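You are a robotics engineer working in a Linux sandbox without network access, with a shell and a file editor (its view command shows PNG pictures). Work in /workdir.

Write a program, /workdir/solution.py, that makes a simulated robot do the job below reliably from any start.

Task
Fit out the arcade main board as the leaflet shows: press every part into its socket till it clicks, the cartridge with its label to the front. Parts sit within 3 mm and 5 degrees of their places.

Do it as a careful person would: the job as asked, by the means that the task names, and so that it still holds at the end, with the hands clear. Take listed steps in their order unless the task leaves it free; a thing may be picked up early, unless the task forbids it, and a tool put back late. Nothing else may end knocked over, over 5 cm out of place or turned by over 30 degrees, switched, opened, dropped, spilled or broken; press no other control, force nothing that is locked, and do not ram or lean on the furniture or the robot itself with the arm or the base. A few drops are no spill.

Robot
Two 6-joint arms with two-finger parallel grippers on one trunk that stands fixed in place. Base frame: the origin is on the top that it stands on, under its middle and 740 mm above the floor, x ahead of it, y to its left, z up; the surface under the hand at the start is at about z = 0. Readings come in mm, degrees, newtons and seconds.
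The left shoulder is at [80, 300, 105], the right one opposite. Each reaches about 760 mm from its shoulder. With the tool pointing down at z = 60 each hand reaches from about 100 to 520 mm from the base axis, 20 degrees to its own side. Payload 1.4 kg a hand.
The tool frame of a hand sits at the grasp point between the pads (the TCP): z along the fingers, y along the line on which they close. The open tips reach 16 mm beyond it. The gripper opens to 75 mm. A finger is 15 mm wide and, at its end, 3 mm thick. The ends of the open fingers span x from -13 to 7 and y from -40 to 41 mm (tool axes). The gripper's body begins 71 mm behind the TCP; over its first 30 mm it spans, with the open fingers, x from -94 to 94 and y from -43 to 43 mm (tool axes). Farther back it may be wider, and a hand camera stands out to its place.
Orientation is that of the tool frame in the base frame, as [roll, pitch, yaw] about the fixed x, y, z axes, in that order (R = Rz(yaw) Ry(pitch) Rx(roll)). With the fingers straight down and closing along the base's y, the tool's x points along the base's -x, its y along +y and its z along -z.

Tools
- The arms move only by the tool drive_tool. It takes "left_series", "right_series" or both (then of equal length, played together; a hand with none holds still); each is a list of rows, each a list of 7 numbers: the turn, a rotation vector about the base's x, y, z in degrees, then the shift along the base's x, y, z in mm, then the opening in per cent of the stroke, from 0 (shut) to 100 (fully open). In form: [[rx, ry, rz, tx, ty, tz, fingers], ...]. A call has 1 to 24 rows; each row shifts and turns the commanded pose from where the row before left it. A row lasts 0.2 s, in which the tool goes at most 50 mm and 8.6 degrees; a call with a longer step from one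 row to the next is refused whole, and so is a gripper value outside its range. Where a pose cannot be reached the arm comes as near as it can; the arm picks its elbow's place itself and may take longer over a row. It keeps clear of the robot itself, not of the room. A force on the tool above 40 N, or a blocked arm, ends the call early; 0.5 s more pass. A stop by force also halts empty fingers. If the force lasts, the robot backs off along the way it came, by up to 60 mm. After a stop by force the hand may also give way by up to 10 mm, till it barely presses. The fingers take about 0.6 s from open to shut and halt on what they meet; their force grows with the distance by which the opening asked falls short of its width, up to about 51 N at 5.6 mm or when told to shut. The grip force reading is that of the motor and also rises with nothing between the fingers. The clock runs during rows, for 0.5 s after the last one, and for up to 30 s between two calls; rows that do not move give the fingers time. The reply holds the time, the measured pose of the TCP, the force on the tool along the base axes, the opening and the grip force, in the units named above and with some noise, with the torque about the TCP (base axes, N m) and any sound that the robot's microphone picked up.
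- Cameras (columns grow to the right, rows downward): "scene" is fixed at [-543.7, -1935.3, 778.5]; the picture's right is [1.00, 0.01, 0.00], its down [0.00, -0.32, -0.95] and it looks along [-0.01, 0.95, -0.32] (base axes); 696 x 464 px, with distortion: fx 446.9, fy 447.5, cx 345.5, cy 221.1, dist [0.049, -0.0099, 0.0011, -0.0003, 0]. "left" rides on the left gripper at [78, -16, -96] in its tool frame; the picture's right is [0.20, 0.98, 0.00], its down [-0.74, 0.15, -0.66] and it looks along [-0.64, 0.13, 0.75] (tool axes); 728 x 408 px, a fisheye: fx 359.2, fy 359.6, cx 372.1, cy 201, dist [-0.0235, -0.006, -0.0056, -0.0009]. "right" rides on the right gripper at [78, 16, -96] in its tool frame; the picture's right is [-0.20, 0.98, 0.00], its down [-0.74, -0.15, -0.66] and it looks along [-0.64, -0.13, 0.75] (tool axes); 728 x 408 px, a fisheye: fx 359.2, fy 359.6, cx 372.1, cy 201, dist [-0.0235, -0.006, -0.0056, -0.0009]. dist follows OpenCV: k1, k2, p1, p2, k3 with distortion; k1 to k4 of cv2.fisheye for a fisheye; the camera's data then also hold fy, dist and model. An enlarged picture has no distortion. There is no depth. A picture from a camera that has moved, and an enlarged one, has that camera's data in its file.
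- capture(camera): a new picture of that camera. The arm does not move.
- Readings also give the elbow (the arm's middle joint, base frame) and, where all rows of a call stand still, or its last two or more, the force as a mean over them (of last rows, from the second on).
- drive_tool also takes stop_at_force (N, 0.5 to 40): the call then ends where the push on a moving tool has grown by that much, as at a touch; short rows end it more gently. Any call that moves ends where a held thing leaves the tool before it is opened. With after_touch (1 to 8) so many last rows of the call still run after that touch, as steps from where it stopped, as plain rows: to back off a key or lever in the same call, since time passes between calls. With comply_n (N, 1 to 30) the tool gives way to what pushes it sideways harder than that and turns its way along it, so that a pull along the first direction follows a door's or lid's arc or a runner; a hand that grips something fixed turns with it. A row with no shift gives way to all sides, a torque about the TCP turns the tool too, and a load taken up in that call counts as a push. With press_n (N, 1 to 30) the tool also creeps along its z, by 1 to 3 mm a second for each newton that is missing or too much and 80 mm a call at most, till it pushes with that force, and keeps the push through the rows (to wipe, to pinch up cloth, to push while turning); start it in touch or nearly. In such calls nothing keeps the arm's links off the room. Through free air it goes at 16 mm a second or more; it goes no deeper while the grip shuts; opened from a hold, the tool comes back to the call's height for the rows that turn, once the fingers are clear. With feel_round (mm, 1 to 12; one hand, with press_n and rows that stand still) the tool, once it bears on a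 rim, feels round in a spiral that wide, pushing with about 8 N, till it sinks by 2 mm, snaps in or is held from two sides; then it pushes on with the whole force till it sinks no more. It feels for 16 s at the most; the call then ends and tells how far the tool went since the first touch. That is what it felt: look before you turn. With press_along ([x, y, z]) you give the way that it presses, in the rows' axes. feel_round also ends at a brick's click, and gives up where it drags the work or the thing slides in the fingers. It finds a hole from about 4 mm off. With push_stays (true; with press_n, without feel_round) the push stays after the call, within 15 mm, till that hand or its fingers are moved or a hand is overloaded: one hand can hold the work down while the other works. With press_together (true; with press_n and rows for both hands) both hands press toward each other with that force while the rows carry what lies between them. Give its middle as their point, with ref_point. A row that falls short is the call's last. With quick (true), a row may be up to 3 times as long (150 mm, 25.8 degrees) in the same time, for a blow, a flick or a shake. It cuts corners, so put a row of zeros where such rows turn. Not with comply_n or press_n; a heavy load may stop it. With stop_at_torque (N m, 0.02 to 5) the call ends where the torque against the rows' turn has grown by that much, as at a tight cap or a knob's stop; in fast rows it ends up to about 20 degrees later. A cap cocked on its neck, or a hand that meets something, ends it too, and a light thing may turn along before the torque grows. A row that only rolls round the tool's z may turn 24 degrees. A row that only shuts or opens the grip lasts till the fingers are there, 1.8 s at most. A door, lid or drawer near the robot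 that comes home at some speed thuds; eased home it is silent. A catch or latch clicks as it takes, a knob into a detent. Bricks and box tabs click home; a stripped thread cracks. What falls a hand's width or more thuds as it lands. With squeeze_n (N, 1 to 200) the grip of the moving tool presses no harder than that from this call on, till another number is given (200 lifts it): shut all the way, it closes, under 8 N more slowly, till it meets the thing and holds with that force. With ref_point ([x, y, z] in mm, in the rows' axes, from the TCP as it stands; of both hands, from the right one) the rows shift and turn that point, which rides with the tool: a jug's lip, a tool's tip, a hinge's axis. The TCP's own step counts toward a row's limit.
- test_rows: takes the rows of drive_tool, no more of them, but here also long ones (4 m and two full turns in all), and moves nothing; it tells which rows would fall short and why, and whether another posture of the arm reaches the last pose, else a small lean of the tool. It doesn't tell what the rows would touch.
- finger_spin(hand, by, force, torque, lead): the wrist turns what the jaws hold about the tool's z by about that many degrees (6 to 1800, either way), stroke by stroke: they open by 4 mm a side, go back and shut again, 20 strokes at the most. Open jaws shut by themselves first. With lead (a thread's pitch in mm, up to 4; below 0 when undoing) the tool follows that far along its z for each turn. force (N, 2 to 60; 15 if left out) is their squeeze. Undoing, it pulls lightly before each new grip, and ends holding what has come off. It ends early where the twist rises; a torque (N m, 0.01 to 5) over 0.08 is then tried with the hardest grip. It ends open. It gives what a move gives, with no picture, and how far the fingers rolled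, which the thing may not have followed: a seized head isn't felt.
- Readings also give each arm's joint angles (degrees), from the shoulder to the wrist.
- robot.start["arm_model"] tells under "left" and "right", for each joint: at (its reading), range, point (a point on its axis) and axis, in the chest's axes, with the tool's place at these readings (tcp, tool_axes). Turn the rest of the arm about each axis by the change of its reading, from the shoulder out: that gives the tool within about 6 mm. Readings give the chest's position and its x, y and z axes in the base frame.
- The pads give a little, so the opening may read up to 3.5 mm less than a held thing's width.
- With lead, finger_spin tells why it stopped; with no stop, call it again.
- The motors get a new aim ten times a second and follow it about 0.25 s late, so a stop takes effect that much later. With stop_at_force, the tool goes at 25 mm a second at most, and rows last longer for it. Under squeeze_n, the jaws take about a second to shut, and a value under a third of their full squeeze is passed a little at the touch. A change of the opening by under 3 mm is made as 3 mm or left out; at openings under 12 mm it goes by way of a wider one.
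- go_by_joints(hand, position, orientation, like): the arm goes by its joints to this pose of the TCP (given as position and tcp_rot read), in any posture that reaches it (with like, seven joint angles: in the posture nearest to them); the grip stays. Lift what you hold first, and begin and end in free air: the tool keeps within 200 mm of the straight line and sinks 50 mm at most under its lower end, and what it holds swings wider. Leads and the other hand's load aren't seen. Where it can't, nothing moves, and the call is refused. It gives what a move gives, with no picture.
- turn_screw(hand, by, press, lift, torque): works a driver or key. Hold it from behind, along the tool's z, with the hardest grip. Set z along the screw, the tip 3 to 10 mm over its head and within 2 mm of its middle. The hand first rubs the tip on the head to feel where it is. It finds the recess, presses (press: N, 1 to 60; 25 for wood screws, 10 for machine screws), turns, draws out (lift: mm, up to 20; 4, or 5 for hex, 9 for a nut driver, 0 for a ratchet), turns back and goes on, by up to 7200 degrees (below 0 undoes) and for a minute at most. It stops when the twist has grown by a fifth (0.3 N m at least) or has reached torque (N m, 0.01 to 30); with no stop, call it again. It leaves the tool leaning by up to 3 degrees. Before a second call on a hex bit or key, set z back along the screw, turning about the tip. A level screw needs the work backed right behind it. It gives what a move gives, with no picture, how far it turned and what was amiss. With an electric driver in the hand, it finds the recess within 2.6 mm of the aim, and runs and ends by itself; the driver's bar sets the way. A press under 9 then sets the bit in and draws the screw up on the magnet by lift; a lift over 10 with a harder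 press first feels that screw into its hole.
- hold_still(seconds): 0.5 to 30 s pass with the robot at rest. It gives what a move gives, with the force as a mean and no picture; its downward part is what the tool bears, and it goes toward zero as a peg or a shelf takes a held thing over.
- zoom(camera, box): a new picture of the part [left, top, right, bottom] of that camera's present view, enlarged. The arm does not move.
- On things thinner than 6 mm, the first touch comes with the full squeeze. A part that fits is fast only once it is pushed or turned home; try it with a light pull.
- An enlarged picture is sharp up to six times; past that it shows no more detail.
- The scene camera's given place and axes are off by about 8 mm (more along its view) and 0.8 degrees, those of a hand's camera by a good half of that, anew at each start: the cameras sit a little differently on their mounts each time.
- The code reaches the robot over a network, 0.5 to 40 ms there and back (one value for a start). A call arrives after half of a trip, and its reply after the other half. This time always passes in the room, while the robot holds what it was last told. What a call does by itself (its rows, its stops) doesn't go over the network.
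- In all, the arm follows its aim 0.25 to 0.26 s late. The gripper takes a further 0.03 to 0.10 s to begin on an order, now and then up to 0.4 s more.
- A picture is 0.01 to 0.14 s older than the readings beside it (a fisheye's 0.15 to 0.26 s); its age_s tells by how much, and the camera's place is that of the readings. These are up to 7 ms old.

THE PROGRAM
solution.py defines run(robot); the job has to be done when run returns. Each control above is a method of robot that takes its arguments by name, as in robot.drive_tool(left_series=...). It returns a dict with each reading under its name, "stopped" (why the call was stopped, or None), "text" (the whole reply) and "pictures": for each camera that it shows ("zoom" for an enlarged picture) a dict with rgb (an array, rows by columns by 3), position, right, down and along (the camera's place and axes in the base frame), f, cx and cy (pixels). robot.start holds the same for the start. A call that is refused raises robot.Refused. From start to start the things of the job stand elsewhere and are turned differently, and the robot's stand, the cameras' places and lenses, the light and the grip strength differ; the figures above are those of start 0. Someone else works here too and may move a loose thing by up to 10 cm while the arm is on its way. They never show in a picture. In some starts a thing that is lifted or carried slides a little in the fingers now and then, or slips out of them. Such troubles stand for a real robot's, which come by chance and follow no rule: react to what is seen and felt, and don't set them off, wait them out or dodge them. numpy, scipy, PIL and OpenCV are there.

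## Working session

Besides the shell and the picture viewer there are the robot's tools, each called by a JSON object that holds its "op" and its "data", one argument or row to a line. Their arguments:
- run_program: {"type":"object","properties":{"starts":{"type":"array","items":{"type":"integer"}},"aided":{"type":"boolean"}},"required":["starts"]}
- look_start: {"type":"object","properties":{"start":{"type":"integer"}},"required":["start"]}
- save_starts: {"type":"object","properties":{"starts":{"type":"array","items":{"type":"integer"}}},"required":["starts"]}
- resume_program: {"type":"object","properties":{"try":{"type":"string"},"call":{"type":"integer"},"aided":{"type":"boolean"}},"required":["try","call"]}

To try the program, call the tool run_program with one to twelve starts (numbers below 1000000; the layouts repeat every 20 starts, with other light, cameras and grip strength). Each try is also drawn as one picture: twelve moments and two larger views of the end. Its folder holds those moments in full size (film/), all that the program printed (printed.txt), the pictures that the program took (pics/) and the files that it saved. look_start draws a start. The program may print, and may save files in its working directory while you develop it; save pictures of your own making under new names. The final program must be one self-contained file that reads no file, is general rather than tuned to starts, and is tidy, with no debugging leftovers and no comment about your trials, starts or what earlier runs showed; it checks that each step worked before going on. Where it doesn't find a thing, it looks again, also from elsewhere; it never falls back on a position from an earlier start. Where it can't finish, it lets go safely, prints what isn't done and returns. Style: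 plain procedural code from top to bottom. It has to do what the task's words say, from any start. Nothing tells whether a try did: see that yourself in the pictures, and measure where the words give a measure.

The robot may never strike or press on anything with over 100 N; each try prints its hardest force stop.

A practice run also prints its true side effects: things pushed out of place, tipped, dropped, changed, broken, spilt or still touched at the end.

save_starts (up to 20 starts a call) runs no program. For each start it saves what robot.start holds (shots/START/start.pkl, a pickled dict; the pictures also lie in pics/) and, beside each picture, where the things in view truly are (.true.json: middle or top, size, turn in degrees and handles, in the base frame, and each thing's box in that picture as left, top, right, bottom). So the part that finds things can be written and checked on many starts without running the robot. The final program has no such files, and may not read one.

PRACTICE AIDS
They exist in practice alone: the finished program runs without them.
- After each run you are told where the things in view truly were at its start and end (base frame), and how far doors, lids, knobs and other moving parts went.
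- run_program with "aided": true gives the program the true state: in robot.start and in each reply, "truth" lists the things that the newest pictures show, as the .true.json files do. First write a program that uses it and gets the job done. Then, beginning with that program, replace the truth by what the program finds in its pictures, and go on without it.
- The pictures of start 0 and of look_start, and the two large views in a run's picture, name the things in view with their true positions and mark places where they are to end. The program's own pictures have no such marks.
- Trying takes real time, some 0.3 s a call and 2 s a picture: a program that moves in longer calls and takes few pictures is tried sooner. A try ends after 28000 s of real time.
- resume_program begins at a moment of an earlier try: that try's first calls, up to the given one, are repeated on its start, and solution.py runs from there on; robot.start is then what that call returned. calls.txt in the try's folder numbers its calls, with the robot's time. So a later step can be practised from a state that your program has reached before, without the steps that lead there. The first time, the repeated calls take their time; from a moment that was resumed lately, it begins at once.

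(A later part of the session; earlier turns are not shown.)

```bash
cd /workdir/src; cat p7_work.py p9_run.py dev_tail.py
```

```text
# ---------------------------------------------------------------------------------------------
# Picking a part up

def close_look(hand, kind, pose, margin):
    corners = place(pose, part_corners(kind))
    return zoom_on(hand, np.vstack([corners + margin * step for step in (*np.eye(3), *-np.eye(3))]))


def see_resting(hand, part, spread):
    """Measures a resting part anew from where the hand is; gives the likeness as a share of a sure one."""
    kind, pose = part["kind"], part["pose"]
    picture = close_look(hand, kind, pose, 2 * spread + 3)
    others = [part_solid(other["kind"], other["pose"]) for other in state["parts"] if other is not part]
    loose = (0.1, 0.1, 0.25, spread, spread, 0.1) if upright(pose) else (0.6, 0.6, 0.8, spread, spread, 0.15)
    pose, match = fit_part([picture], kind, pose, about_middle(kind, pose), loose,
                           (1.2, 0.6, 0.3)[spread < 1.5:], lowest=sunk_in(kind, pose), solids=others)
    keep(picture, "standing", kind=kind, pose=pose, match=match)  #D
    say("    standing %.2f" % match, difference(pose, part["pose"]).round(1), "z %.1f" % pose[2, 3])  #D
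    part["pose"] = pose
    return match / KINDS[kind]["sure"]


def see_offered(hand, part, spread):
    """Measures a part that the other hand holds out, in all the pictures taken on the way to it."""
    kind, pose = part["kind"], part["pose"]
    part["pictures"].append(close_look(hand, kind, pose, 2 * spread + 3))
    fingers = finger_solids(pose @ inverse(part["in hand"]), grip_width(OTHER[hand]))
    pose, match = fit_part(part["pictures"][-3:], kind, pose, pose @ shift(*middle_of(kind)),
                           (0.4 * spread,) * 3 + (spread,) * 3, (2.0, 1.2, 0.6, 0.3)[2 * (spread < 3):], solids=fingers)
    keep(part["pictures"][-1], "offered", kind=kind, pose=pose, match=match)  #D
    say("    offered %.2f" % match, difference(inverse(tool(hand)) @ pose, inverse(tool(hand)) @ part["pose"]).round(1))  #D
    part["pose"] = pose
    return match / KINDS[kind]["sure"]


def holding(hand):
    return state["held"][hand] is not None and abs(grip_width(hand) - state["held"][hand]["width"]) < 2


def see_held(hand):
    """Measures how the part sits in the fingers; tells whether it is there."""
    if not holding(hand):
        return False
    part = state["held"][hand]
    kind, pads = part["kind"], tool(hand) @ shift(0, 0, TIP - 6)
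    pose = tool(hand) @ part["in hand"]
    picture = close_look(hand, kind, pose, 5)
    still = fit_part([picture], kind, pose, pads, (0.15, 0.3, 0.15, 0.25, 0.3, 0.05), (0.4, 0.2))
    slipped = fit_part([picture], kind, pose, pads, (0.15, 4, 0.15, 0.2, 0.3, 2.5), (1.0, 0.6, 0.4, 0.2))
    pose, match = slipped if slipped[1] > still[1] + 0.08 else still
    keep(picture, "held", kind=kind, pose=pose, match=match)  #D
    say("    held", *["%.2f %s" % (f[1], difference(inverse(pads) @ f[0], inverse(pads) @ tool(hand) @ part["in hand"]).round(1)) for f in (still, slipped)], "SLIP" * int(match != still[1]), grip_width(hand))  #D
    part["in hand"] = inverse(tool(hand)) @ pose
    return match > 0.45 * KINDS[kind]["sure"]


def squared(in_hand, grip):
    """A part's pose in the tool's frame once the fingers have centred it and laid it flat."""
    axis = in_hand[:3, np.abs(in_hand[1, :3]).argmax()]
    spin = np.degrees(np.cross(axis * np.sign(axis[1]), (0, 1, 0)))
    middle = place(in_hand @ grip, (0, 0, TIP - 6))
    return shift(middle[0], 0, middle[2]) @ nudge(np.r_[spin, 0, 0, 0]) @ shift(*-middle) @ in_hand


def close_on(part, take, target, see):
    """Brings the open fingers round a part and shuts them; tells whether they hold it.

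    target() gives the tool's pose for the grip, and see() measures the part anew.
    """
    hand = take["hand"]
    for _ in range(4):
        if not (jiggle(hand, command_for(hand, target()), 4, stay=3) and see(hand, part, 0.8) > 0.55):
            return False
        miss = place(inverse(tool(hand)), target()[:3, 3])
        say("    miss", miss.round(1))  #D
        if miss[2] > 5:
            return False
        if np.all(np.abs(miss) < (2.2, 1.3, 2.0 if upright(part["pose"]) else 1.2)):
            break
        state["slack"][hand] = state["slack"][hand] + 0.7 * (joints(hand, target())[0] - joints(hand, tool(hand))[0])
    in_hand = squared(inverse(tool(hand)) @ part["pose"], take["grip"])
    set_opening(hand, 0)
    if abs(grip_width(hand) - take["width"] + 1) > 2.5:
        say("    bad width", grip_width(hand))  #D
        set_opening(hand, take["opening"])
        return False
    state["held"][hand] = {"kind": part["kind"], "in hand": in_hand, "width": grip_width(hand), "home": part["pose"]}
    return True


def pick(part, take, sure):
    """Takes a resting part up, if the first look at it is this sure; tells whether the hand holds it."""
    hand, grip, kind = take["hand"], take["grip"], part["kind"]
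    use(hand)

    def target(height=0.0):
        pose = part["pose"]
        if upright(pose):
            middle = place(pose, (0, 0, KINDS[kind]["tips"] + 6))
            pose = level(*middle[:2], pose[2, 3], heading(pose))
        return eased(hand, shift(0, 0, height) @ pose @ grip, 1.0)

    over = max(place(part["pose"], part_corners(kind))[:, 2].max(), 14) - place(target(), (0, 0, TIP))[2] + 8
    if not (fly(hand, overhead(hand, target(over)), take["opening"]) and see_resting(hand, part, 3.0) > sure
            and settle(hand, target(over)) and see_resting(hand, part, 1.5) > 0.6
            and close_on(part, take, target, see_resting)):
        return False
    forget(part)
    up = eased(hand, shift(0, 0, 18) @ tool(hand), 1.0)
    jiggle(hand, command_for(hand, up), 1.6, twist=0.8)
    say("    lifted", difference(tool(hand), up).round(1), state["reply"][hand + "_contact_force"])  #D
    return see_held(hand)


def hand_over(first, take, meeting):
    """Passes a held part to the other hand, which takes it by its top; tells whether that holds it."""
    giver, hand, grip, back = first["hand"], take["hand"], take["grip"], shift(0, 0, -STAND_OFF)
    if not (fly(giver, meeting @ first["grip"] @ back) and fly(hand, meeting @ grip @ back, take["opening"])
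            and settle(giver, meeting @ first["grip"]) and see_held(giver)):
        park(hand)
        return False
    part = dict(state["held"][giver], pose=tool(giver) @ state["held"][giver]["in hand"], pictures=[])
    grip = beside(grip, take["opening"], dict(first, grip=inverse(part["in hand"])))[1]
    over = KINDS[part["kind"]]["top"] - KINDS[part["kind"]]["tips"] + 6
    near = all(settle(hand, part["pose"] @ shift(0, 0, over + height) @ grip) and see_offered(hand, part, spread) > 0.6
               for height, spread in ((35, 5.0), (14, 2.5), (0, 1.5)))
    taken = near and close_on(part, take, lambda: part["pose"] @ grip, see_offered)
    leaving = giver if taken else hand
    if taken:
        state["held"][hand]["home"], state["held"][giver] = None, None
        set_opening(giver, max(grip_width(giver) + 9, 13))
    jiggle(leaving, command_for(leaving, tool(leaving) @ shift(0, 0, -25)), 4, stay=0)
    glide(leaving, tool(leaving) @ shift(0, 0, 25 - STAND_OFF), 30)
    park(leaving)
    state["busy"] = OTHER[leaving]
    return taken and see_held(hand)


# ---------------------------------------------------------------------------------------------
# Pressing a part home

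def tool_for(hand, pose):
    """The tool's pose that puts the held part at a pose."""
    return pose @ inverse(state["held"][hand]["in hand"])


def held_from(hand, pose):
    """Where the held part's foot is in the frame of a pose."""
    return (inverse(pose) @ tool(hand) @ state["held"][hand]["in hand"])[:3, 3]


def press(hand, pose, force, sway=0.0):
    """Pushes the held part straight down with a force, as it stands at a pose.

    With sway, a sideways force then goes round twice and works the part down a socket's lead-in.
    """
    command = command_for(hand, tool_for(hand, pose))
    foot = (command @ state["held"][hand]["in hand"])[:3, 3]
    if not jiggle(hand, strained(hand, command, foot, (0, 0, -force)), 6):
        return False
    sizes = np.interp(range(19), (0, 4, 13, 18), (0, sway, sway, 0))
    return not sway or drive(hand, [strained(hand, command, foot, turn(2, 45 * i)[:3, :3] @ (size, 0, -force))
                                    for i, size in enumerate(sizes)])


def approach(name, hand):
    """Brings the held part low over its socket; tells whether it got there."""
    part, height = state["held"][hand], SOCKETS[name][4] - SOCKETS[name][3] + 17
    for _ in range(4):
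        before = state["board"]
        if not fly(hand, overhead(hand, tool_for(hand, before @ seat(name)))) or not holding(hand):
            return False
        if look_at_board(hand) is None and not find_board(hand):
            return False
        if np.linalg.norm((state["board"] - before)[:2, 3]) < 12:
            before = state["board"]
            if not see_held(hand) or reach(hand, tool_for(hand, before @ seat(name))) < 0.5:
                return False
            if not settle(hand, eased(hand, tool_for(hand, before @ seat(name) @ shift(0, 0, height)), 1.0)):
                return False
            if look_at_board(hand) is not None and np.linalg.norm((state["board"] - before)[:2, 3]) < 8:
                return True
    return False


def hover(hand, name, spot):
    """Holds the part at a spot in the frame of its seat; gives that frame, or None."""
    place_of = state["board"] @ seat(name)
    for _ in range(4):
        if not settle(hand, tool_for(hand, place_of @ shift(*spot))) or not holding(hand):
            return None
        board = look_at_board(hand)
        if board is None or np.linalg.norm((board @ seat(name) - place_of)[:3, 3]) > 8:
            return None
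        place_of = board @ seat(name)
        miss = held_from(hand, place_of) - spot
        say("    hover", miss.round(1))  #D
        if np.abs(miss[:2]).max() < 0.7:
            break
    return place_of if np.abs(miss).max() < 3 else None


def push_home(name, hand, place_of, hopeful):
    """Lowers the part and presses it; gives how far it had sunk into the socket under a light push."""
    model, depth = KINDS[SOCKETS[name][0]], SOCKETS[name][4] - SOCKETS[name][3]

    def now():
        return place_of @ shift(0, 0, np.clip(held_from(hand, place_of)[2], 0, depth + 3))

    jiggle(hand, command_for(hand, tool_for(hand, place_of @ shift(0, 0, depth - 4))), 1.3, stay=1)
    say("    down", held_from(hand, place_of).round(1), state["reply"][hand + "_contact_force"])  #D
    going = state["clicked"] or press(hand, now(), 3) and press(hand, now(), 5, sway=3.0)
    sunk = depth - held_from(hand, place_of)[2]
    say("    push 6", held_from(hand, place_of).round(1), "of", depth, state["reply"][hand + "_contact_force"])  #D
    force = 6  #D
    if going and (sunk > model["free"] or hopeful):
        for force in range(12, model["push"] + 1, 5):
            if state["clicked"] or not press(hand, now(), force):
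                break
            say("    push", force, held_from(hand, place_of).round(1), "of", depth, state["reply"][hand + "_contact_force"])  #D
    press(hand, place_of @ shift(*held_from(hand, place_of)), 1)
    TALLY.append((name, sum(t[0] == name for t in TALLY), force, bool(state["clicked"])))  #D
    return sunk


def insert(name, hand):
    """Brings the held part over its socket and presses it home; tells whether it clicked."""
    part, depth = state["held"][hand], SOCKETS[name][4] - SOCKETS[name][3]
    place_of = None
    for attempt, (along, across) in enumerate(SEARCH):
        if place_of is None and not approach(name, hand) or not see_held(hand):
            return False
        offset = inverse(part["in hand"])[:2, :2] @ (along, across)
        place_of = hover(hand, name, (*offset, depth + 3))
        if place_of is None:
            continue
        state["clicked"] = False
        sunk = push_home(name, hand, place_of @ shift(*offset, 0), attempt % 3 == 1)
        if DEBUG > 1 or not state["clicked"]:  #D
            look_at_board(hand); keep(close_look(hand, part["kind"], tool(hand) @ part["in hand"], 5), "seated" if state["clicked"] else "touch", kind=part["kind"], pose=tool(hand) @ part["in hand"], name=name)  #D
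        say("    rest", held_from(hand, place_of).round(1), "attempt", attempt, "CLICK" * int(state["clicked"]))  #D
        if state["clicked"]:
            return True
        # A picture leaves open how far off the part is along the line of sight; the rim tells.
        ray = (part["in hand"] - lens_mount(hand))[:3, 3]
        error = np.clip(0.8 * (1.2 - sunk), -2, 2.5) / -(tool(hand)[2, :3] @ ray)
        part["in hand"] = shift(*error * ray) @ part["in hand"]
        jiggle(hand, command_for(hand, tool_for(hand, place_of @ shift(*offset, depth + 6))), 2.5, twist=0.8)
    return False


# Where the part is tried next, along and across the fingers, as long as it meets the socket's rim.
SEARCH = ((0, 0), (0, 0), (0, 0), (1.5, 0), (-1.5, 0), (0, 0), (0, 1.5), (0, -1.5), (3, 0), (-3, 0))


def let_go(hand):
    state["held"][hand] = None
    set_opening(hand, max(grip_width(hand) + 8, 13))
    jiggle(hand, command_for(hand, eased(hand, shift(0, 0, 32) @ tool(hand), 1.0)), 6, stay=0)


def put_down(hand, pose):
    """Sets the held part down at a pose and lets go of it."""
    if pose is not None and holding(hand) and fly(hand, eased(hand, shift(0, 0, 14) @ tool_for(hand, pose), 1.0)):
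        jiggle(hand, command_for(hand, tool_for(hand, pose)), 1.5, twist=0.8)
        sunk = (tool(hand) @ state["held"][hand]["in hand"] - pose)[2, 3]
        press(hand, shift(0, 0, max(sunk, 0)) @ pose, 2, sway=1.2 * upright(pose))
    let_go(hand)


def empty_hands():
    """Sets down what the hands still hold, and notes where it has left them."""
    for hand in SIDE:
        part = state["held"][hand]
        if part:
            home = part["home"]
            if home is None and holding(hand):
                home = free_place(hand, part["kind"], levelled(tool(hand), 0), [inverse(part["in hand"])])
            use(hand)
            put_down(hand, home)
            state["lost"][part["kind"]] = tool(hand)[:3, 3]


def lay_anew(part):
    """Takes a part up any way it can, bound for a free place and a handier turn; tells whether it tried."""
    kind, pose, model = part["kind"], part["pose"], KINDS[part["kind"]]
    spots = [(axis, (0, 0, share * model["top"])) for axis in (0, 1) for share in (0.45, 0.7)]
    spots += [(2, (share * model["half"][0], 0, model["top"] / 2)) for share in (0, -0.4, 0.4)]
    proper = shift(*place(pose, (0, 0, model["waist"]))) @ turn(2, heading(pose @ turn(1, 90))) @ DOWN
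    for _, take in low_grasps(part, pose, spots)[:4]:
        goal = free_place(take["hand"], kind, pose, [take["grip"], inverse(pose) @ proper][:2 - upright(pose)])
        if goal is not None:
            say("  LAY ANEW", take["hand"], goal[:3, 3].round())  #D
            if pick(part, take, 0.7):
                state["held"][take["hand"]]["home"] = goal
            return True
    return False


def find_again(part):
    """Sets down what the hands still hold, and looks for the part where it was left or last seen."""
    kind = part["kind"]
    forget(part)
    state["lost"][kind] = place(part["pose"], middle_of(kind))
    empty_hands()
    look_for(kind, state["lost"][kind], 90)


# ---------------------------------------------------------------------------------------------
# The job

def get_bearings():
    """Finds board, trays and parts; tells whether all that the work needs is known."""
    park("right")
    for hand in (*SIDE, *SIDE):
        if not state["calibrated"][hand] and find_board(hand):
            calibrate(hand)
    if not all(state["calibrated"].values()):
        return False
    return all(survey(side) for side in reversed(SIDE))


def plan_for(name, look_ahead):
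    """A plan for a socket, after sliding the board if that is needed or worth it; or None."""
    for attempt in range(3):
        for part in state["parts"]:
            part.pop("options", None)
        plan = best_plan(name, state["board"], state["filled"])
        if plan["cost"] < 1000 and (attempt or not look_ahead):
            break
        goal = better_place(list(SOCKETS)[list(SOCKETS).index(name):])
        if goal is None:
            break
        before = state["board"]  #D
        if not slide_board(goal):
            find_board(state["busy"])
        say("SLIDE", before[:2, 3].round(), goal[:2, 3], state["board"][:2, 3].round(), round(heading(state["board"])))  #D
    say(name, round(plan["cost"]), plan.get("way"), "FIRST" * bool(plan.get("first")), "call", len(state["robot"].log))  #D
    return plan if plan["cost"] < 1000 else None


def carry_out(plan, name, sure):
    """Takes a part as planned, by way of the other hand if it lies, and presses it home."""
    part, take, first = plan["part"], plan["take"], plan["first"]
    meeting = first and meeting_place(take, first)
    if first and meeting is None:
        state["failed"] += [plan["way"]] * 30
        return False
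    part["pose"] = plan["pose"]
    if not (pick(part, first or take, sure) and (not first or hand_over(first, take, meeting))
            and insert(name, take["hand"])):
        return False
    state["filled"].append(name)
    let_go(take["hand"])
    return True


def fit_socket(name):
    """Gets a part into a socket, in several attempts if need be."""
    kind, state["phantoms"] = SOCKETS[name][0], []
    for attempt in range(8):
        if not known(kind) and not hunt(kind):
            return
        if not any(upright(part["pose"]) or "inspected" in part for part in known(kind)) and not inspect(known(kind)[0]):
            continue
        plan = plan_for(name, name in ("CPU", "USB") and attempt == 0)
        if plan is None:
            # The part can't be taken as it rests: it is moved, or else what hems it in.
            spot = known(kind)[0]["pose"][:3, 3]
            near = sorted(state["parts"], key=lambda part: np.linalg.norm(part["pose"][:3, 3] - spot))[:3]
            find_again(next((part for part in near if lay_anew(part)), near[0]))
        elif carry_out(plan, name, 1.0 if attempt == 0 and not plan["first"] else 0.8):
            return
        else:
            say("  FAILED", name); print("FAILED", name, "held", [h for h in SIDE if state["held"][h]], "call", len(state["robot"].log))  #D
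            state["failed"].append(plan["way"])
            find_again(plan["part"])


def return_board():
    """Slides the board back by as much as the robot has slid it."""
    for _ in range(3):
        goals = [shift(*-share * state["slid"], 0) @ state["board"] for share in (1.0, 0.9, 0.8, 0.7, 0.6)]
        goals = [goal for goal in goals if free_way(state["board"], goal)]
        if np.linalg.norm(state["slid"]) < 25 or not goals:
            return
        if not slide_board(goals[0]):
            find_board(state["busy"])
        say("RETURN", goals[0][:2, 3].round(), state["board"][:2, 3].round(), round(heading(state["board"])), state["slid"].round())  #D


def run(robot):
    state.clear()
    state.update(robot=robot, reply=robot.start, board=None, slid=np.zeros(2), views=[], spell=0, tips={},
                 trays={}, parts=[], filled=[], failed=[], lost={}, phantoms=[], grasps={}, busy=None, clicked=False)
    for key, value in dict(opening=STROKE, errors=ERROR_MEAN, calibrated=False, held=None, slack=np.zeros(6)).items():
        state[key] = dict.fromkeys(SIDE, value)
    state["command"] = {hand: reading(hand) for hand in SIDE}
    state["mount"] = {hand: given_mount(hand, robot.start["pictures"][hand]) for hand in SIDE}
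    if get_bearings():
        for name in SOCKETS:
            fit_socket(name)
        return_board()
    park(state["busy"])
    missing = [f"{kind} in {name}" for name, (kind, *_) in SOCKETS.items() if name not in state["filled"]]
    print("Not done: " + ", ".join(missing) if missing else "All parts have clicked home.")


import pickle, traceback
DEBUG = 1
KEPT, TALLY, SAID = [], [], []
def say(*a): SAID.append(' '.join(map(str, a)))
def keep(picture, tag, **more):
    KEPT.append(dict({k: v for k, v in picture.items() if k not in ('rgb', 'maps')}, tag=tag, **{'n': COUNT[0], **more}))
    say('      [%d]' % (len(KEPT) - 1), tag)
COUNT = [0]
class Recorder:
    def __init__(s, robot): s.robot = robot; s.start = robot.start; s.log = []; s.Refused = robot.Refused; s.states = {}
    def __getattr__(s, name):
        def call(**kw):
            r = getattr(s.robot, name)(**kw)
            slim = dict(r); slim['pictures'] = {c: {k: v for k, v in p.items() if k != 'rgb'} for c, p in r.get('pictures', {}).items()}
            COUNT[0] += len(slim['pictures'])
            s.log.append((name, kw, slim)); return r
        return call
main = globals().get('test', run)
def snapshot():
    return pickle.dumps({k: v for k, v in state.items() if k not in ('robot', 'reply', 'edges')})
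_fit_socket = fit_socket
def fit_socket(name):
    state['robot'].states[name] = len(state['robot'].log), snapshot()
    _fit_socket(name)
def run(robot):
    np.set_printoptions(suppress=True, linewidth=200)
    rec = Recorder(robot); KEPT.clear(); TALLY.clear(); SAID.clear(); COUNT[0] = 0
    try: main(rec)
    finally:
        print('pecks', ' '.join('%s:%d/%d%s' % (n, a, f, '' if c else '-') for n, a, f, c in TALLY if a or not c), '| slips', sum('SLIP' in l for l in SAID), 'stops', sum('DRIVE' in l for l in SAID), 'calls', len(rec.log), 'pics', COUNT[0])
        open('debug.txt', 'w').write('\n'.join(SAID) + '\n')
        start = dict(robot.start); start['pictures'] = {c: {k: v for k, v in p.items() if k != 'rgb'} for c, p in start.get('pictures', {}).items()}
        pickle.dump(dict(start=start, log=rec.log, kept=KEPT, states=rec.states, state={k: v for k, v in state.items() if k not in ('robot', 'reply')}), open('log.pkl', 'wb'))
```

```bash
cd /workdir/dev; cat dbg.sh; ls ../runs | tail -8; ./dbg.sh 029_start57 "^KEYS" "^STICK" | head -70
```

```text
#!/bin/sh
# dbg.sh RUN FROM TO : compact debug between two patterns
awk -v a="$2" -v b="$3" '$0~a{on=1} on&&$0~b&&n>0{exit} on{print;n++}' /workdir/runs/$1/debug.txt | grep -v "way \|fits\|hover\|  down\|push 1\|push 2\|lifted\|heard" | sed -e 's/^ *//' -e 's/  */ /g' -e 's/\[ /[/g' | awk '/^\[[0-9]+\] /{n=$1;next} {print n,substr($0,1,110);n=""}'
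024_start56
024_start57
024_start58
025_start57
026_start57
027_start50
028_start50
029_start57
 KEYS 140 ('KEYS', 'left', 0, -30) FIRST call 686
 meeting 22
[139] standing 0.49 [0.5 -0.3 -0.6 1.3 2.9 0.2] z 11.1
[140] standing 0.45 [0.6 0. -0.8 -0.3 0.1 0.1] z 11.3
[141] standing 0.47 [0. 0. -0.7 0.7 0.3 0. ] z 11.3
 miss [0.5 -0.2 0.6]
[142] held 0.40 [-0. 0. 0. -0.3 0.2 -0. ] 0.45 [-0. -8.1 0.1 -0.3 0.2 -2.3] 23.0
[143] held 0.39 [-0. 0. 0. 0. 0.5 -0. ] 0.45 [-0. -8. 0. -0.1 0.5 -2.1] 23.0
[144] offered 0.40 [1.7 3. -3.1 -8.8 6.6 3.3]
[145] offered 0.31 [-0.3 0.6 0.2 0.4 0.6 1.2]
 FAILED KEYS
[148] found plug [292.1 -311.6 11. ] heading 148 tilt 77 
[151] found plug [312.5 -336.6 12.2] heading 15 tilt 90 
 KEYS 175 ('KEYS', 'left', 0, -30) FIRST call 731
 meeting 21
[152] standing 0.46 [-0. 0. -1. 1. 2.8 -0. ] z 10.9
[153] standing 0.41 [0.2 0.1 -1.1 0.4 -0.2 -0. ] z 10.9
[154] standing 0.47 [0. -0.1 -0.9 0.8 0.6 0. ] z 10.9
 miss [-1.8 -0.4 1. ]
[155] held 0.39 [0. 0. 0. -0.2 0.3 -0. ] 0.45 [0. 11.3 0. 0.7 0.7 2. ] 23.0
[156] held 0.36 [0. -0. 0. 0.1 0.4 0. ] 0.45 [0. 11.4 0. 0.7 0.4 2.4] SLIP 23.0
[157] offered 0.31 [-2.6 1.7 -0. -12.4 11.2 9.5]
 FAILED KEYS
[160] found plug [292.3 -311.4 11. ] heading 146 tilt 79 
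 KEYS 216 ('KEYS', 'left', 0, -30) FIRST call 767
 meeting 14
[161] standing 0.48 [0.4 -0.3 -0.5 1.8 3. 0.2] z 11.2
[162] standing 0.47 [0.8 -0.3 -0.6 -1. 0.3 0.2] z 11.4
[163] standing 0.47 [-0. -0.1 -0.7 1.4 0.3 0. ] z 11.4
 miss [0.1 -0.6 0.7]
[164] held 0.40 [0. -0. 0. -0.1 0.1 0. ] 0.47 [-0. -7.8 0. -0.3 0.1 -1.8] 23.2
[165] held 0.39 [-0. -0. 0. 0.1 0.3 -0. ] 0.45 [-0. -7.5 0. -0.2 0.3 -1.8] 23.0
[166] offered 0.45 [0.8 0. 2.8 5.8 -5.6 5.9]
[167] offered 0.41 [-0.9 -0.2 0.2 1. 0. -3. ]
[168] offered 0.34 [-0.3 -0.1 0.1 -0.1 0. -1.2]
[169] offered 0.30 [-0.2 -0. -0. -0.2 0.2 0.3]
 FAILED KEYS
[172] found plug [292.3 -312.3 9.6] heading 147 tilt 69 
 board grip 8 right
[175] slide 1.00 [-1.7 -0.1 0. ] [-11. 5.4 0. ] 0.02 [-0.5 -0.2 -0.2 65.4 -43.9 -0.8] 45.6
[176] SLIDE [302. -39.] [230. 0.] [236. -2.] -85
 KEYS 171 ('KEYS', 'left', 0, -10) FIRST call 829
 meeting 17
[177] standing 0.44 [-0.5 0.1 -0.5 0.3 0.9 -0.1] z 9.5
 FAILED KEYS
[180] found plug [279.4 -331.3 18.5] heading 146 tilt 105 
 KEYS 147 ('KEYS', 'left', 0, -20) FIRST call 839
 meeting 17
[181] standing 0.59 [-0.4 1.6 -0. 0.3 0.8 0.3] z 18.8
[182] standing 0.52 [0.7 0.2 0.7 -1.9 -2.4 -0.1] z 18.7
[183] standing 0.70 [0.5 -0.3 0.1 0. -0.5 -0.1] z 18.6
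 miss [-0.5 0.2 3.4]
[184] standing 0.70 [1. -0.5 -0. 0.1 0.1 -0.2] z 18.3
 miss [-0.3 0.2 3.5]
[185] standing 0.69 [1.6 -0.6 -0.2 0. 1.2 -0.4] z 18.0
 miss [-0.2 -0.1 3.6]
[186] standing 0.63 [1.8 -0.7 -0.3 -0.1 0. -0.4] z 17.6
 miss [-0.3 -0.2 3.8]
[187] held 0.29 [0. -0.1 0. 0.9 -0.4 0. ] 0.35 [0.1 10.3 -0.1 0.5 -0.5 3.9] 23.0
[188] held 0.29 [0. -0.1 -0. 0.5 0.2 0. ] 0.35 [0. 6.5 -0. 0.4 0.1 3.1] 23.0
[189] offered 0.41 [-2.2 0.2 1. 6.2 -1.7 1.6]
[190] offered 0.31 [-0.1 0.2 0.7 -0. 0.2 4.3]
 FAILED KEYS
[193] found plug [288. -322.9 5. ] heading -32 tilt 0 
 KEYS 30 ('KEYS', 'right', 1, 0) call 884
[194] standing 0.47 [-0. -0. -0.1 -0.5 1. -0. ] z 5.0
[195] standing 0.45 [-0. -0. 0. -1.1 -1.1 -0. ] z 5.0
[196] standing 0.43 [0. -0. -0. -0.1 -1.2 -0. ] z 4.9
 miss [1.1 -1. -0.5]
[197] held 0.35 [-0. -0.1 0. -0.1 0.3 0. ] 0.40 [-0. -3.7 0.1 -1. 0.2 -0.3] 23.2
```

```bash
cd /workdir/dev; cat k.py; python3 k.py 029_start57 4 380 139,141,142,144,145,151,155,166,183,187,193,197
```

```text
# k.py run cols width first last [tags] : kept pictures with overlays
from data import *
from c7 import draw
K,L=kept(sys.argv[1]);cols=int(sys.argv[2]);w=int(sys.argv[3])
sel=sys.argv[4].split(',')
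if sel==['list']:
    print(' '.join('%d:%s%s'%(i,k['tag'][:2],k.get('kind','')[:3]) for i,k in enumerate(K)));sys.exit()
idx=[]
for s in sel:
    if '-' in s: a,b=map(int,s.split('-'));idx+=range(a,b+1)
    else: idx.append(int(s))
ims=[]
for i in idx:
    p=K[i];im=p['rgb'].copy()
    if 'kind' in p and os.environ.get('O','1')=='1': draw(im,p,p['kind'],p['pose'])
    im=cv2.resize(im[::-1,::-1],(w,w),interpolation=cv2.INTER_AREA)
    cv2.putText(im,'%d %s %s'%(i,p['tag'],'%.2f'%p['match'] if 'match' in p else ''),(4,14),0,.5,(255,255,0),1);ims.append(im)
save('a.png',grid(ims,cols))
```

View /workdir/v/a.png

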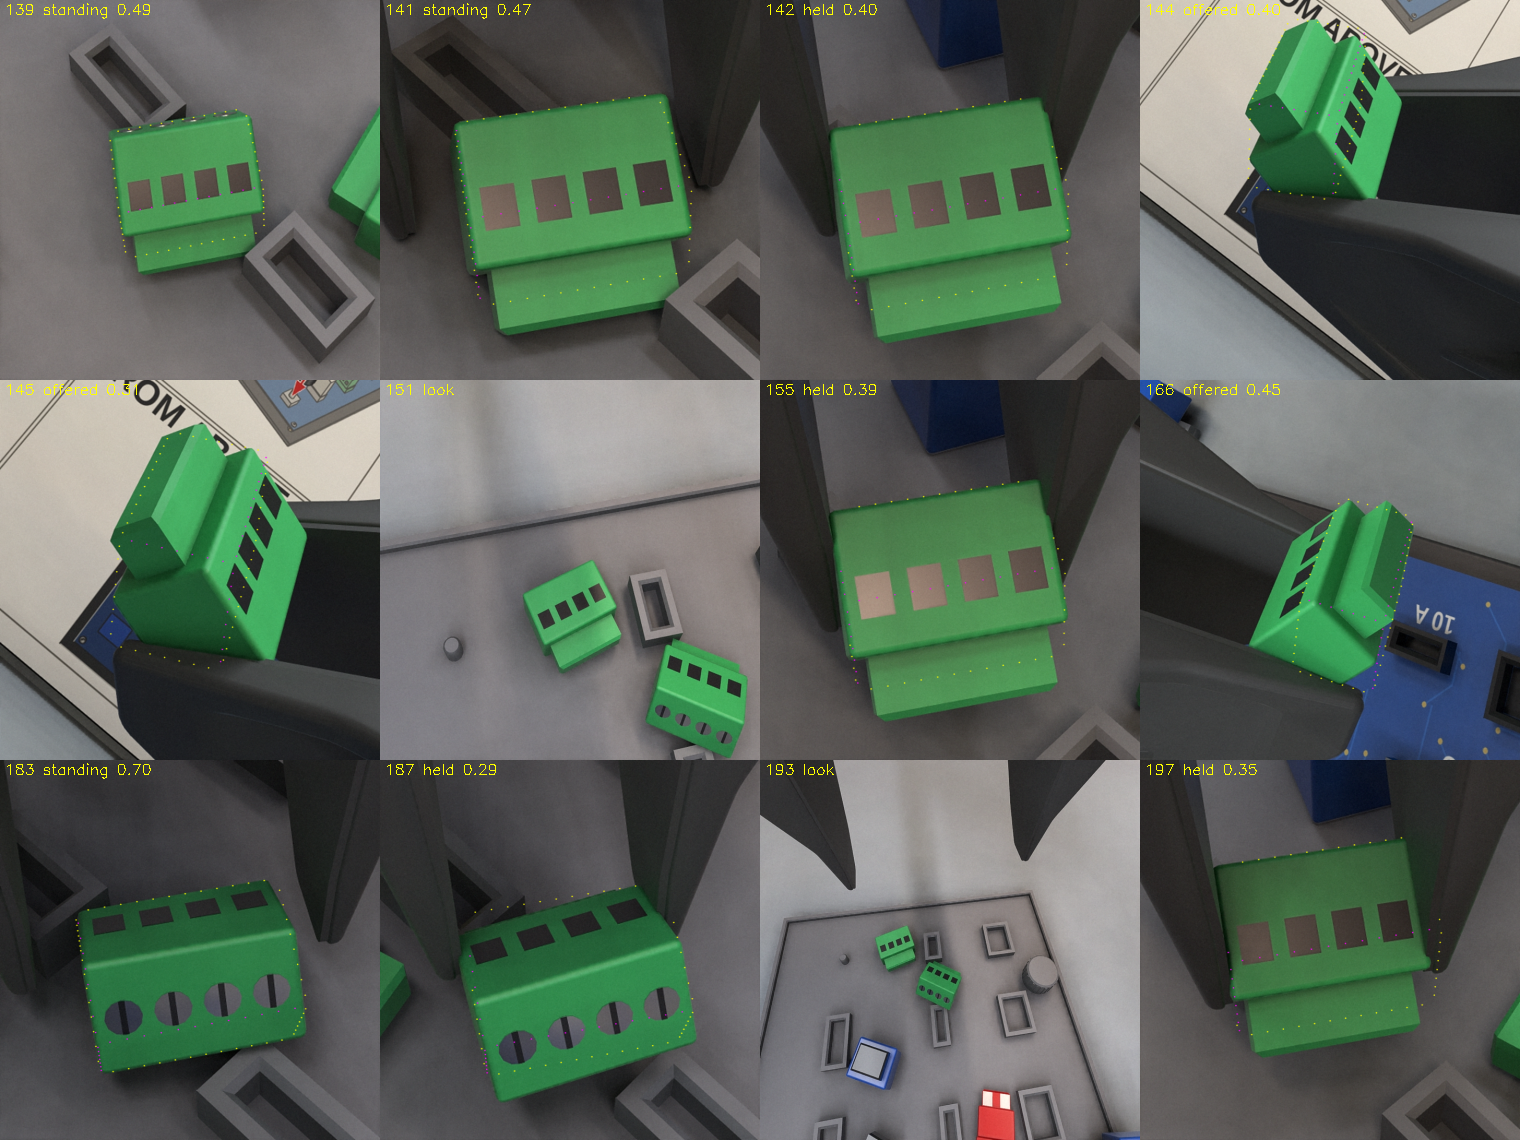

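```bash
cd /workdir/dev; python3 k.py 029_start57 4 380 list | tr ' ' '\n' | grep -v ":bo" | tr '\n' ' ' | cut -c1-3500; cat data.py; cat c7.py | head -30; cat f1.py
```

```text
0:tr 1:tr 2:tr 3:tr 4:tr 5:tr 6:tr 7:tr 8:tr 9:lo 10:lo 11:lo 12:lo 13:lo 14:lo 15:sthea 16:sthea 17:sthea 18:hehea 20:hehea 22:hehea 25:tr 26:tr 27:tr 28:lo 29:lo 30:lo 31:lo 32:lo 33:lo 34:lo 35:lo 36:lo 37:lo 38:lo 39:lo 40:lo 41:lo 42:tr 43:tr 44:tr 45:lo 46:lo 47:lo 48:lo 49:lo 50:lo 51:lo 52:lo 53:lo 54:stdon 55:lo 56:lo 57:lo 58:tr 59:tr 60:tr 61:lo 62:lo 63:lo 64:lo 65:lo 66:lo 67:lo 68:lo 69:lo 70:lo 71:lo 72:lo 73:stdon 74:lo 75:lo 76:lo 77:lo 78:lo 79:lo 80:stdon 81:stdon 82:stdon 83:lo 84:lo 85:lo 86:lo 87:lo 88:lo 89:stdon 90:stdon 91:stdon 92:stdon 93:stdon 94:hedon 95:lo 96:lo 97:lo 98:lo 99:lo 100:lo 101:stdon 102:stdon 103:stdon 104:hedon 105:hedon 106:ofdon 107:ofdon 108:ofdon 109:ofdon 110:ofdon 111:hedon 113:hedon 115:hedon 119:todon 120:hedon 124:todon 125:hedon 131:todon 132:hedon 136:lo 137:lo 138:lo 139:stplu 140:stplu 141:stplu 142:heplu 143:heplu 144:ofplu 145:ofplu 146:lo 147:lo 148:lo 149:lo 150:lo 151:lo 152:stplu 153:stplu 154:stplu 155:heplu 156:heplu 157:ofplu 158:lo 159:lo 160:lo 161:stplu 162:stplu 163:stplu 164:heplu 165:heplu 166:ofplu 167:ofplu 168:ofplu 169:ofplu 170:lo 171:lo 172:lo 177:stplu 178:lo 179:lo 180:lo 181:stplu 182:stplu 183:stplu 184:stplu 185:stplu 186:stplu 187:heplu 188:heplu 189:ofplu 190:ofplu 191:lo 192:lo 193:lo 194:stplu 195:stplu 196:stplu 197:heplu 199:heplu 201:heplu 206:toplu 207:heplu 210:toplu 211:heplu 215:toplu 216:heplu 222:toplu 223:heplu 228:toplu 229:heplu 232:toplu 233:heplu 237:toplu 238:heplu 243:toplu 244:heplu 248:toplu 249:heplu 254:toplu 255:lo 256:lo 257:lo 258:stplu 259:lo 260:lo 261:lo 262:stplu 263:stplu 264:stplu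 265:heplu 267:heplu 269:heplu 273:toplu 274:heplu 280:toplu 281:heplu 285:toplu 286:heplu 289:toplu 290:heplu 293:toplu 294:heplu 298:toplu 299:heplu 303:toplu 304:heplu 309:toplu 310:heplu 314:toplu 315:heplu 318:toplu 319:lo 320:lo 321:lo 322:stplu 323:stplu 324:stplu 325:heplu 326:lo 327:lo 328:lo 329:lo 330:lo 331:lo 332:stplu 333:stplu 334:stplu 335:stplu 336:stplu 337:heplu 338:heplu 339:ofplu 340:ofplu 341:ofplu 342:ofplu 343:ofplu 344:ofplu 345:ofplu 346:heplu 348:heplu 350:heplu 353:lo 354:lo 355:lo 356:lo 357:lo 358:lo 359:strel 360:strel 361:strel 362:strel 363:herel 364:herel 365:ofrel 366:ofrel 367:ofrel 368:ofrel 369:herel 371:herel 373:herel 375:strel 376:strel 377:strel 378:herel 379:herel 380:ofrel 381:ofrel 382:ofrel 383:ofrel 384:ofrel 385:herel 387:herel 389:herel 391:lo 392:lo 393:lo 394:strel 395:strel 396:strel 397:strel 398:herel 399:lo 400:lo 401:lo 402:lo 403:lo 404:lo 405:strel 406:strel 407:strel 408:herel 409:herel 410:ofrel 411:ofrel 412:ofrel 413:ofrel 414:herel 416:herel 418:herel 421:stkno 422:stkno 423:stkno 424:hekno 426:hekno 428:hekno 430:tr 431:tr 432:tr 433:lo 434:lo 435:lo 436:lo 437:lo 438:lo 439:lo 440:lo 441:lo 442:lo 443:lo 444:lo 445:stora 446:stora 447:stora 448:stora 449:heora 450:heora 451:ofora 452:ofora 453:ofora 454:ofora 455:ofora 456:ofora 457:ofora 458:heora 460:heora 462:heora 466:lo 467:lo 468:lo 469:stred 470:stred 471:stred 472:stred 473:stred 474:hered 475:lo 476:lo 477:lo 478:lo 479:lo 480:lo 481:stred 482:lo 483:lo 484:lo 485:lo 486:lo 487:lo 488:stred 489:stred 490:stred 491:stred 492:stred 493:stred 494:hered 495:hered 496:ofred 497:ofred 498:ofred 499:ofred 500:hered 502:hered 504:hered 
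import pickle,sys,numpy as np,cv2,glob,json
sys.path.insert(0,'/workdir')
import solution as S
np.set_printoptions(suppress=True,linewidth=220,precision=2)
def kept(run):
    """kept pictures of a run with rgb; sets S.state"""
    L=pickle.load(open(f'/workdir/runs/{run}/log.pkl','rb'))
    S.state.update(L['state'])
    fs=[f for f in sorted(glob.glob(f'/workdir/runs/{run}/pics/*.png'),key=lambda f:int(f.split('/')[-1].split('_')[0])) if not f.split('/')[-1].startswith('000_')]
    n=sum(len(r['pictures']) for _,_,r in L['log']);fs=fs[len(fs)-n:]
    out=[]
    for k in L['kept']:
        k=dict(k);k['file']=fs[k['n']-1];k['rgb']=cv2.imread(k['file'])[:,:,::-1].copy();out.append(k)
    return out,L
def truth(n):
    T={}
    for c in ('left','right','scene'):
        for t in json.load(open(f'/workdir/shots/{n%20}/pics/000_{c}.true.json'))['things']:
            T[(t['name'],tuple(t['centre']))]=t
    return list(T.values())
def save(f,rgb): cv2.imwrite('/workdir/v/'+f,np.ascontiguousarray(rgb[:,:,::-1]))
def grid(ims,cols):
    ims=list(ims)
    while len(ims)%cols: ims.append(ims[0]*0)
    return np.vstack([np.hstack(ims[i:i+cols]) for i in range(0,len(ims),cols)])
import os
def run(n): return os.path.basename(sorted(glob.glob(f'/workdir/runs/*_start{n}'))[-1])
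def survey(n):
    """tray views of a survey run with the truth moved into the frame of each hand's pictures"""
    K,L=kept(run(n))
    T=[t for t in truth(n)]
    return K,L,T
from data import *
import time
NAME={'heat sink':'large heat sink','sound card':'sound card','memory card':'memory card','cartridge':'game cartridge','dongle':'wireless dongle','plug':'terminal plug','relay':'blue relay','knob':'volume knob','orange fuse':'orange fuse','red fuse':'red fuse'}
def views(K,h):
    V=[p for p in K if p['hand']==h and p['tag']=='tray']
    for p in V:
        if 'tool' not in p: p['tool']=p['camera']@S.inverse(S.lens_mount(h));p['width']=75
    return V
def draw(im,p,kind,pose,col=(255,255,0),**kw):
    o=S.outline(p,kind,pose,**kw);pts,rim=o['points'],o['rim']
    for (u,v),r in zip(S.pixels(p,S.place(S.inverse(p['camera'])@pose,pts)),rim):
        cv2.circle(im,(int(u*16),int(v*16)),12,col if r else (255,0,255),-1,cv2.LINE_AA,4)
if __name__=='__main__':
  ims=[]
  for n in map(int,sys.argv[1:]):
    K,L,T=survey(n)
    for h in os.environ.get('H','left right').split():
        V=views(K,h);t0=time.time();res=[];im=V[0]['rgb'].copy();P=[];Q=[]
        for i,k in enumerate(S.KINDS):
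            if (i<4)!=(h=='left'): continue
            f=S.search_parts(V,k,S.tray_tiles(L['state']['trays'][h]),5)
            tt=[t for t in T if t['name']==NAME[k]];m={'memory card':2,'plug':2,'relay':3}.get(k,1)
            for pose,s in f[:m]:
                draw(im,V[0],k,pose)
                if tt:
                    t=min(tt,key=lambda t:np.linalg.norm(t['centre'][:2]-pose[:2,3]));P.append(pose[:3,3]);Q.append(t['centre'][:2]+[5,(S.heading(pose)-t['yaw']+90)%180-90 if k!='knob' else np.nan])
            res.append(k[:4]+' '+'/'.join('%d'%(100*s) for _,s in f[:m])+'|'+('%d'%(100*f[m][1]) if len(f)>m else ''))
        P=np.array(P);Q=np.array(Q);d=P-Q[:,:3];d[:,:2]-=np.median(d[:,:2],0)
        print(n,h[0],'%.0fs'%(time.time()-t0),' '.join(res),'dxy %.1f z %.1f..%.1f yaw %.1f'%(abs(d[:,:2]).max(),d[:,2].min(),d[:,2].max(),np.nanmax(abs(Q[:,3]-np.nanmedian(Q[:,3])))),flush=True)
        ims.append(im[::-1,::-1][128:])
from data import *
from c7 import draw,NAME
import time
def test(V,kinds,middle,T,verbose=False):
    im=V[0]['rgb'].copy()
    for kind in kinds:
        t0=time.time();S.SAID.clear()
        tiles=[t for t in S.tiles_round(S.shift(*middle[:2],0),(105,105)) if np.hypot(t[0]-middle[0],t[1]-middle[1])<115]
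        f=S.search_parts(V,kind,tiles,S.rests(kind));t1=time.time()
        print(kind,'%.1fs'%(t1-t0),[round(m,2) for _,m in f[:5]],'truth',[(t['centre'],t.get('tilt')) for t in T if t['name']==NAME[kind]])
        for pose,m in f[:3]:
            if m<0.35: continue
            S.SAID.clear();pose,m=S.foot_first(V,kind,pose)
            sc=sorted([float(l.split('score')[1].split()[0]) for l in S.SAID])[::-1]
            print('    ',S.place(pose,(0,0,S.KINDS[kind]['top']/2)).round(),'tilt %.0f m %.2f'%(np.degrees(np.arccos(pose[2,2])),m),'scores',sc[:3])
            if verbose: print('\n'.join(S.SAID))
            draw(im,V[0],kind,pose)
            for u,v in S.pixels(V[0],S.place(S.inverse(V[0]['camera'])@pose,S.foot_edges(kind)[0])): cv2.circle(im,(int(u),int(v)),1,(0,255,255),-1)
    return im[::-1,::-1][130:]
if __name__=='__main__':
    K,L=kept('025_start57')
    V=[k for k in K if k['tag']=='tray'];ims=[]
    for i in map(int,sys.argv[1:]):
        W=V[3*i:3*i+3];T={(t['name'],tuple(t['centre'])):t for k in W for t in k['truth']}.values()
        ims.append(test(W,S.TRAY_KINDS[W[0]['hand']],W[0]['middle'],T))
    save('a.png',grid(ims,2))
```

```bash
cd /workdir/dev; python3 k.py 029_start57 5 310 103,104,108,110,113,115,333,337,341,345,362,363,366,368,369,448,449,453,457,458,473,474,493,494,498
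```

```text
(no output)
```

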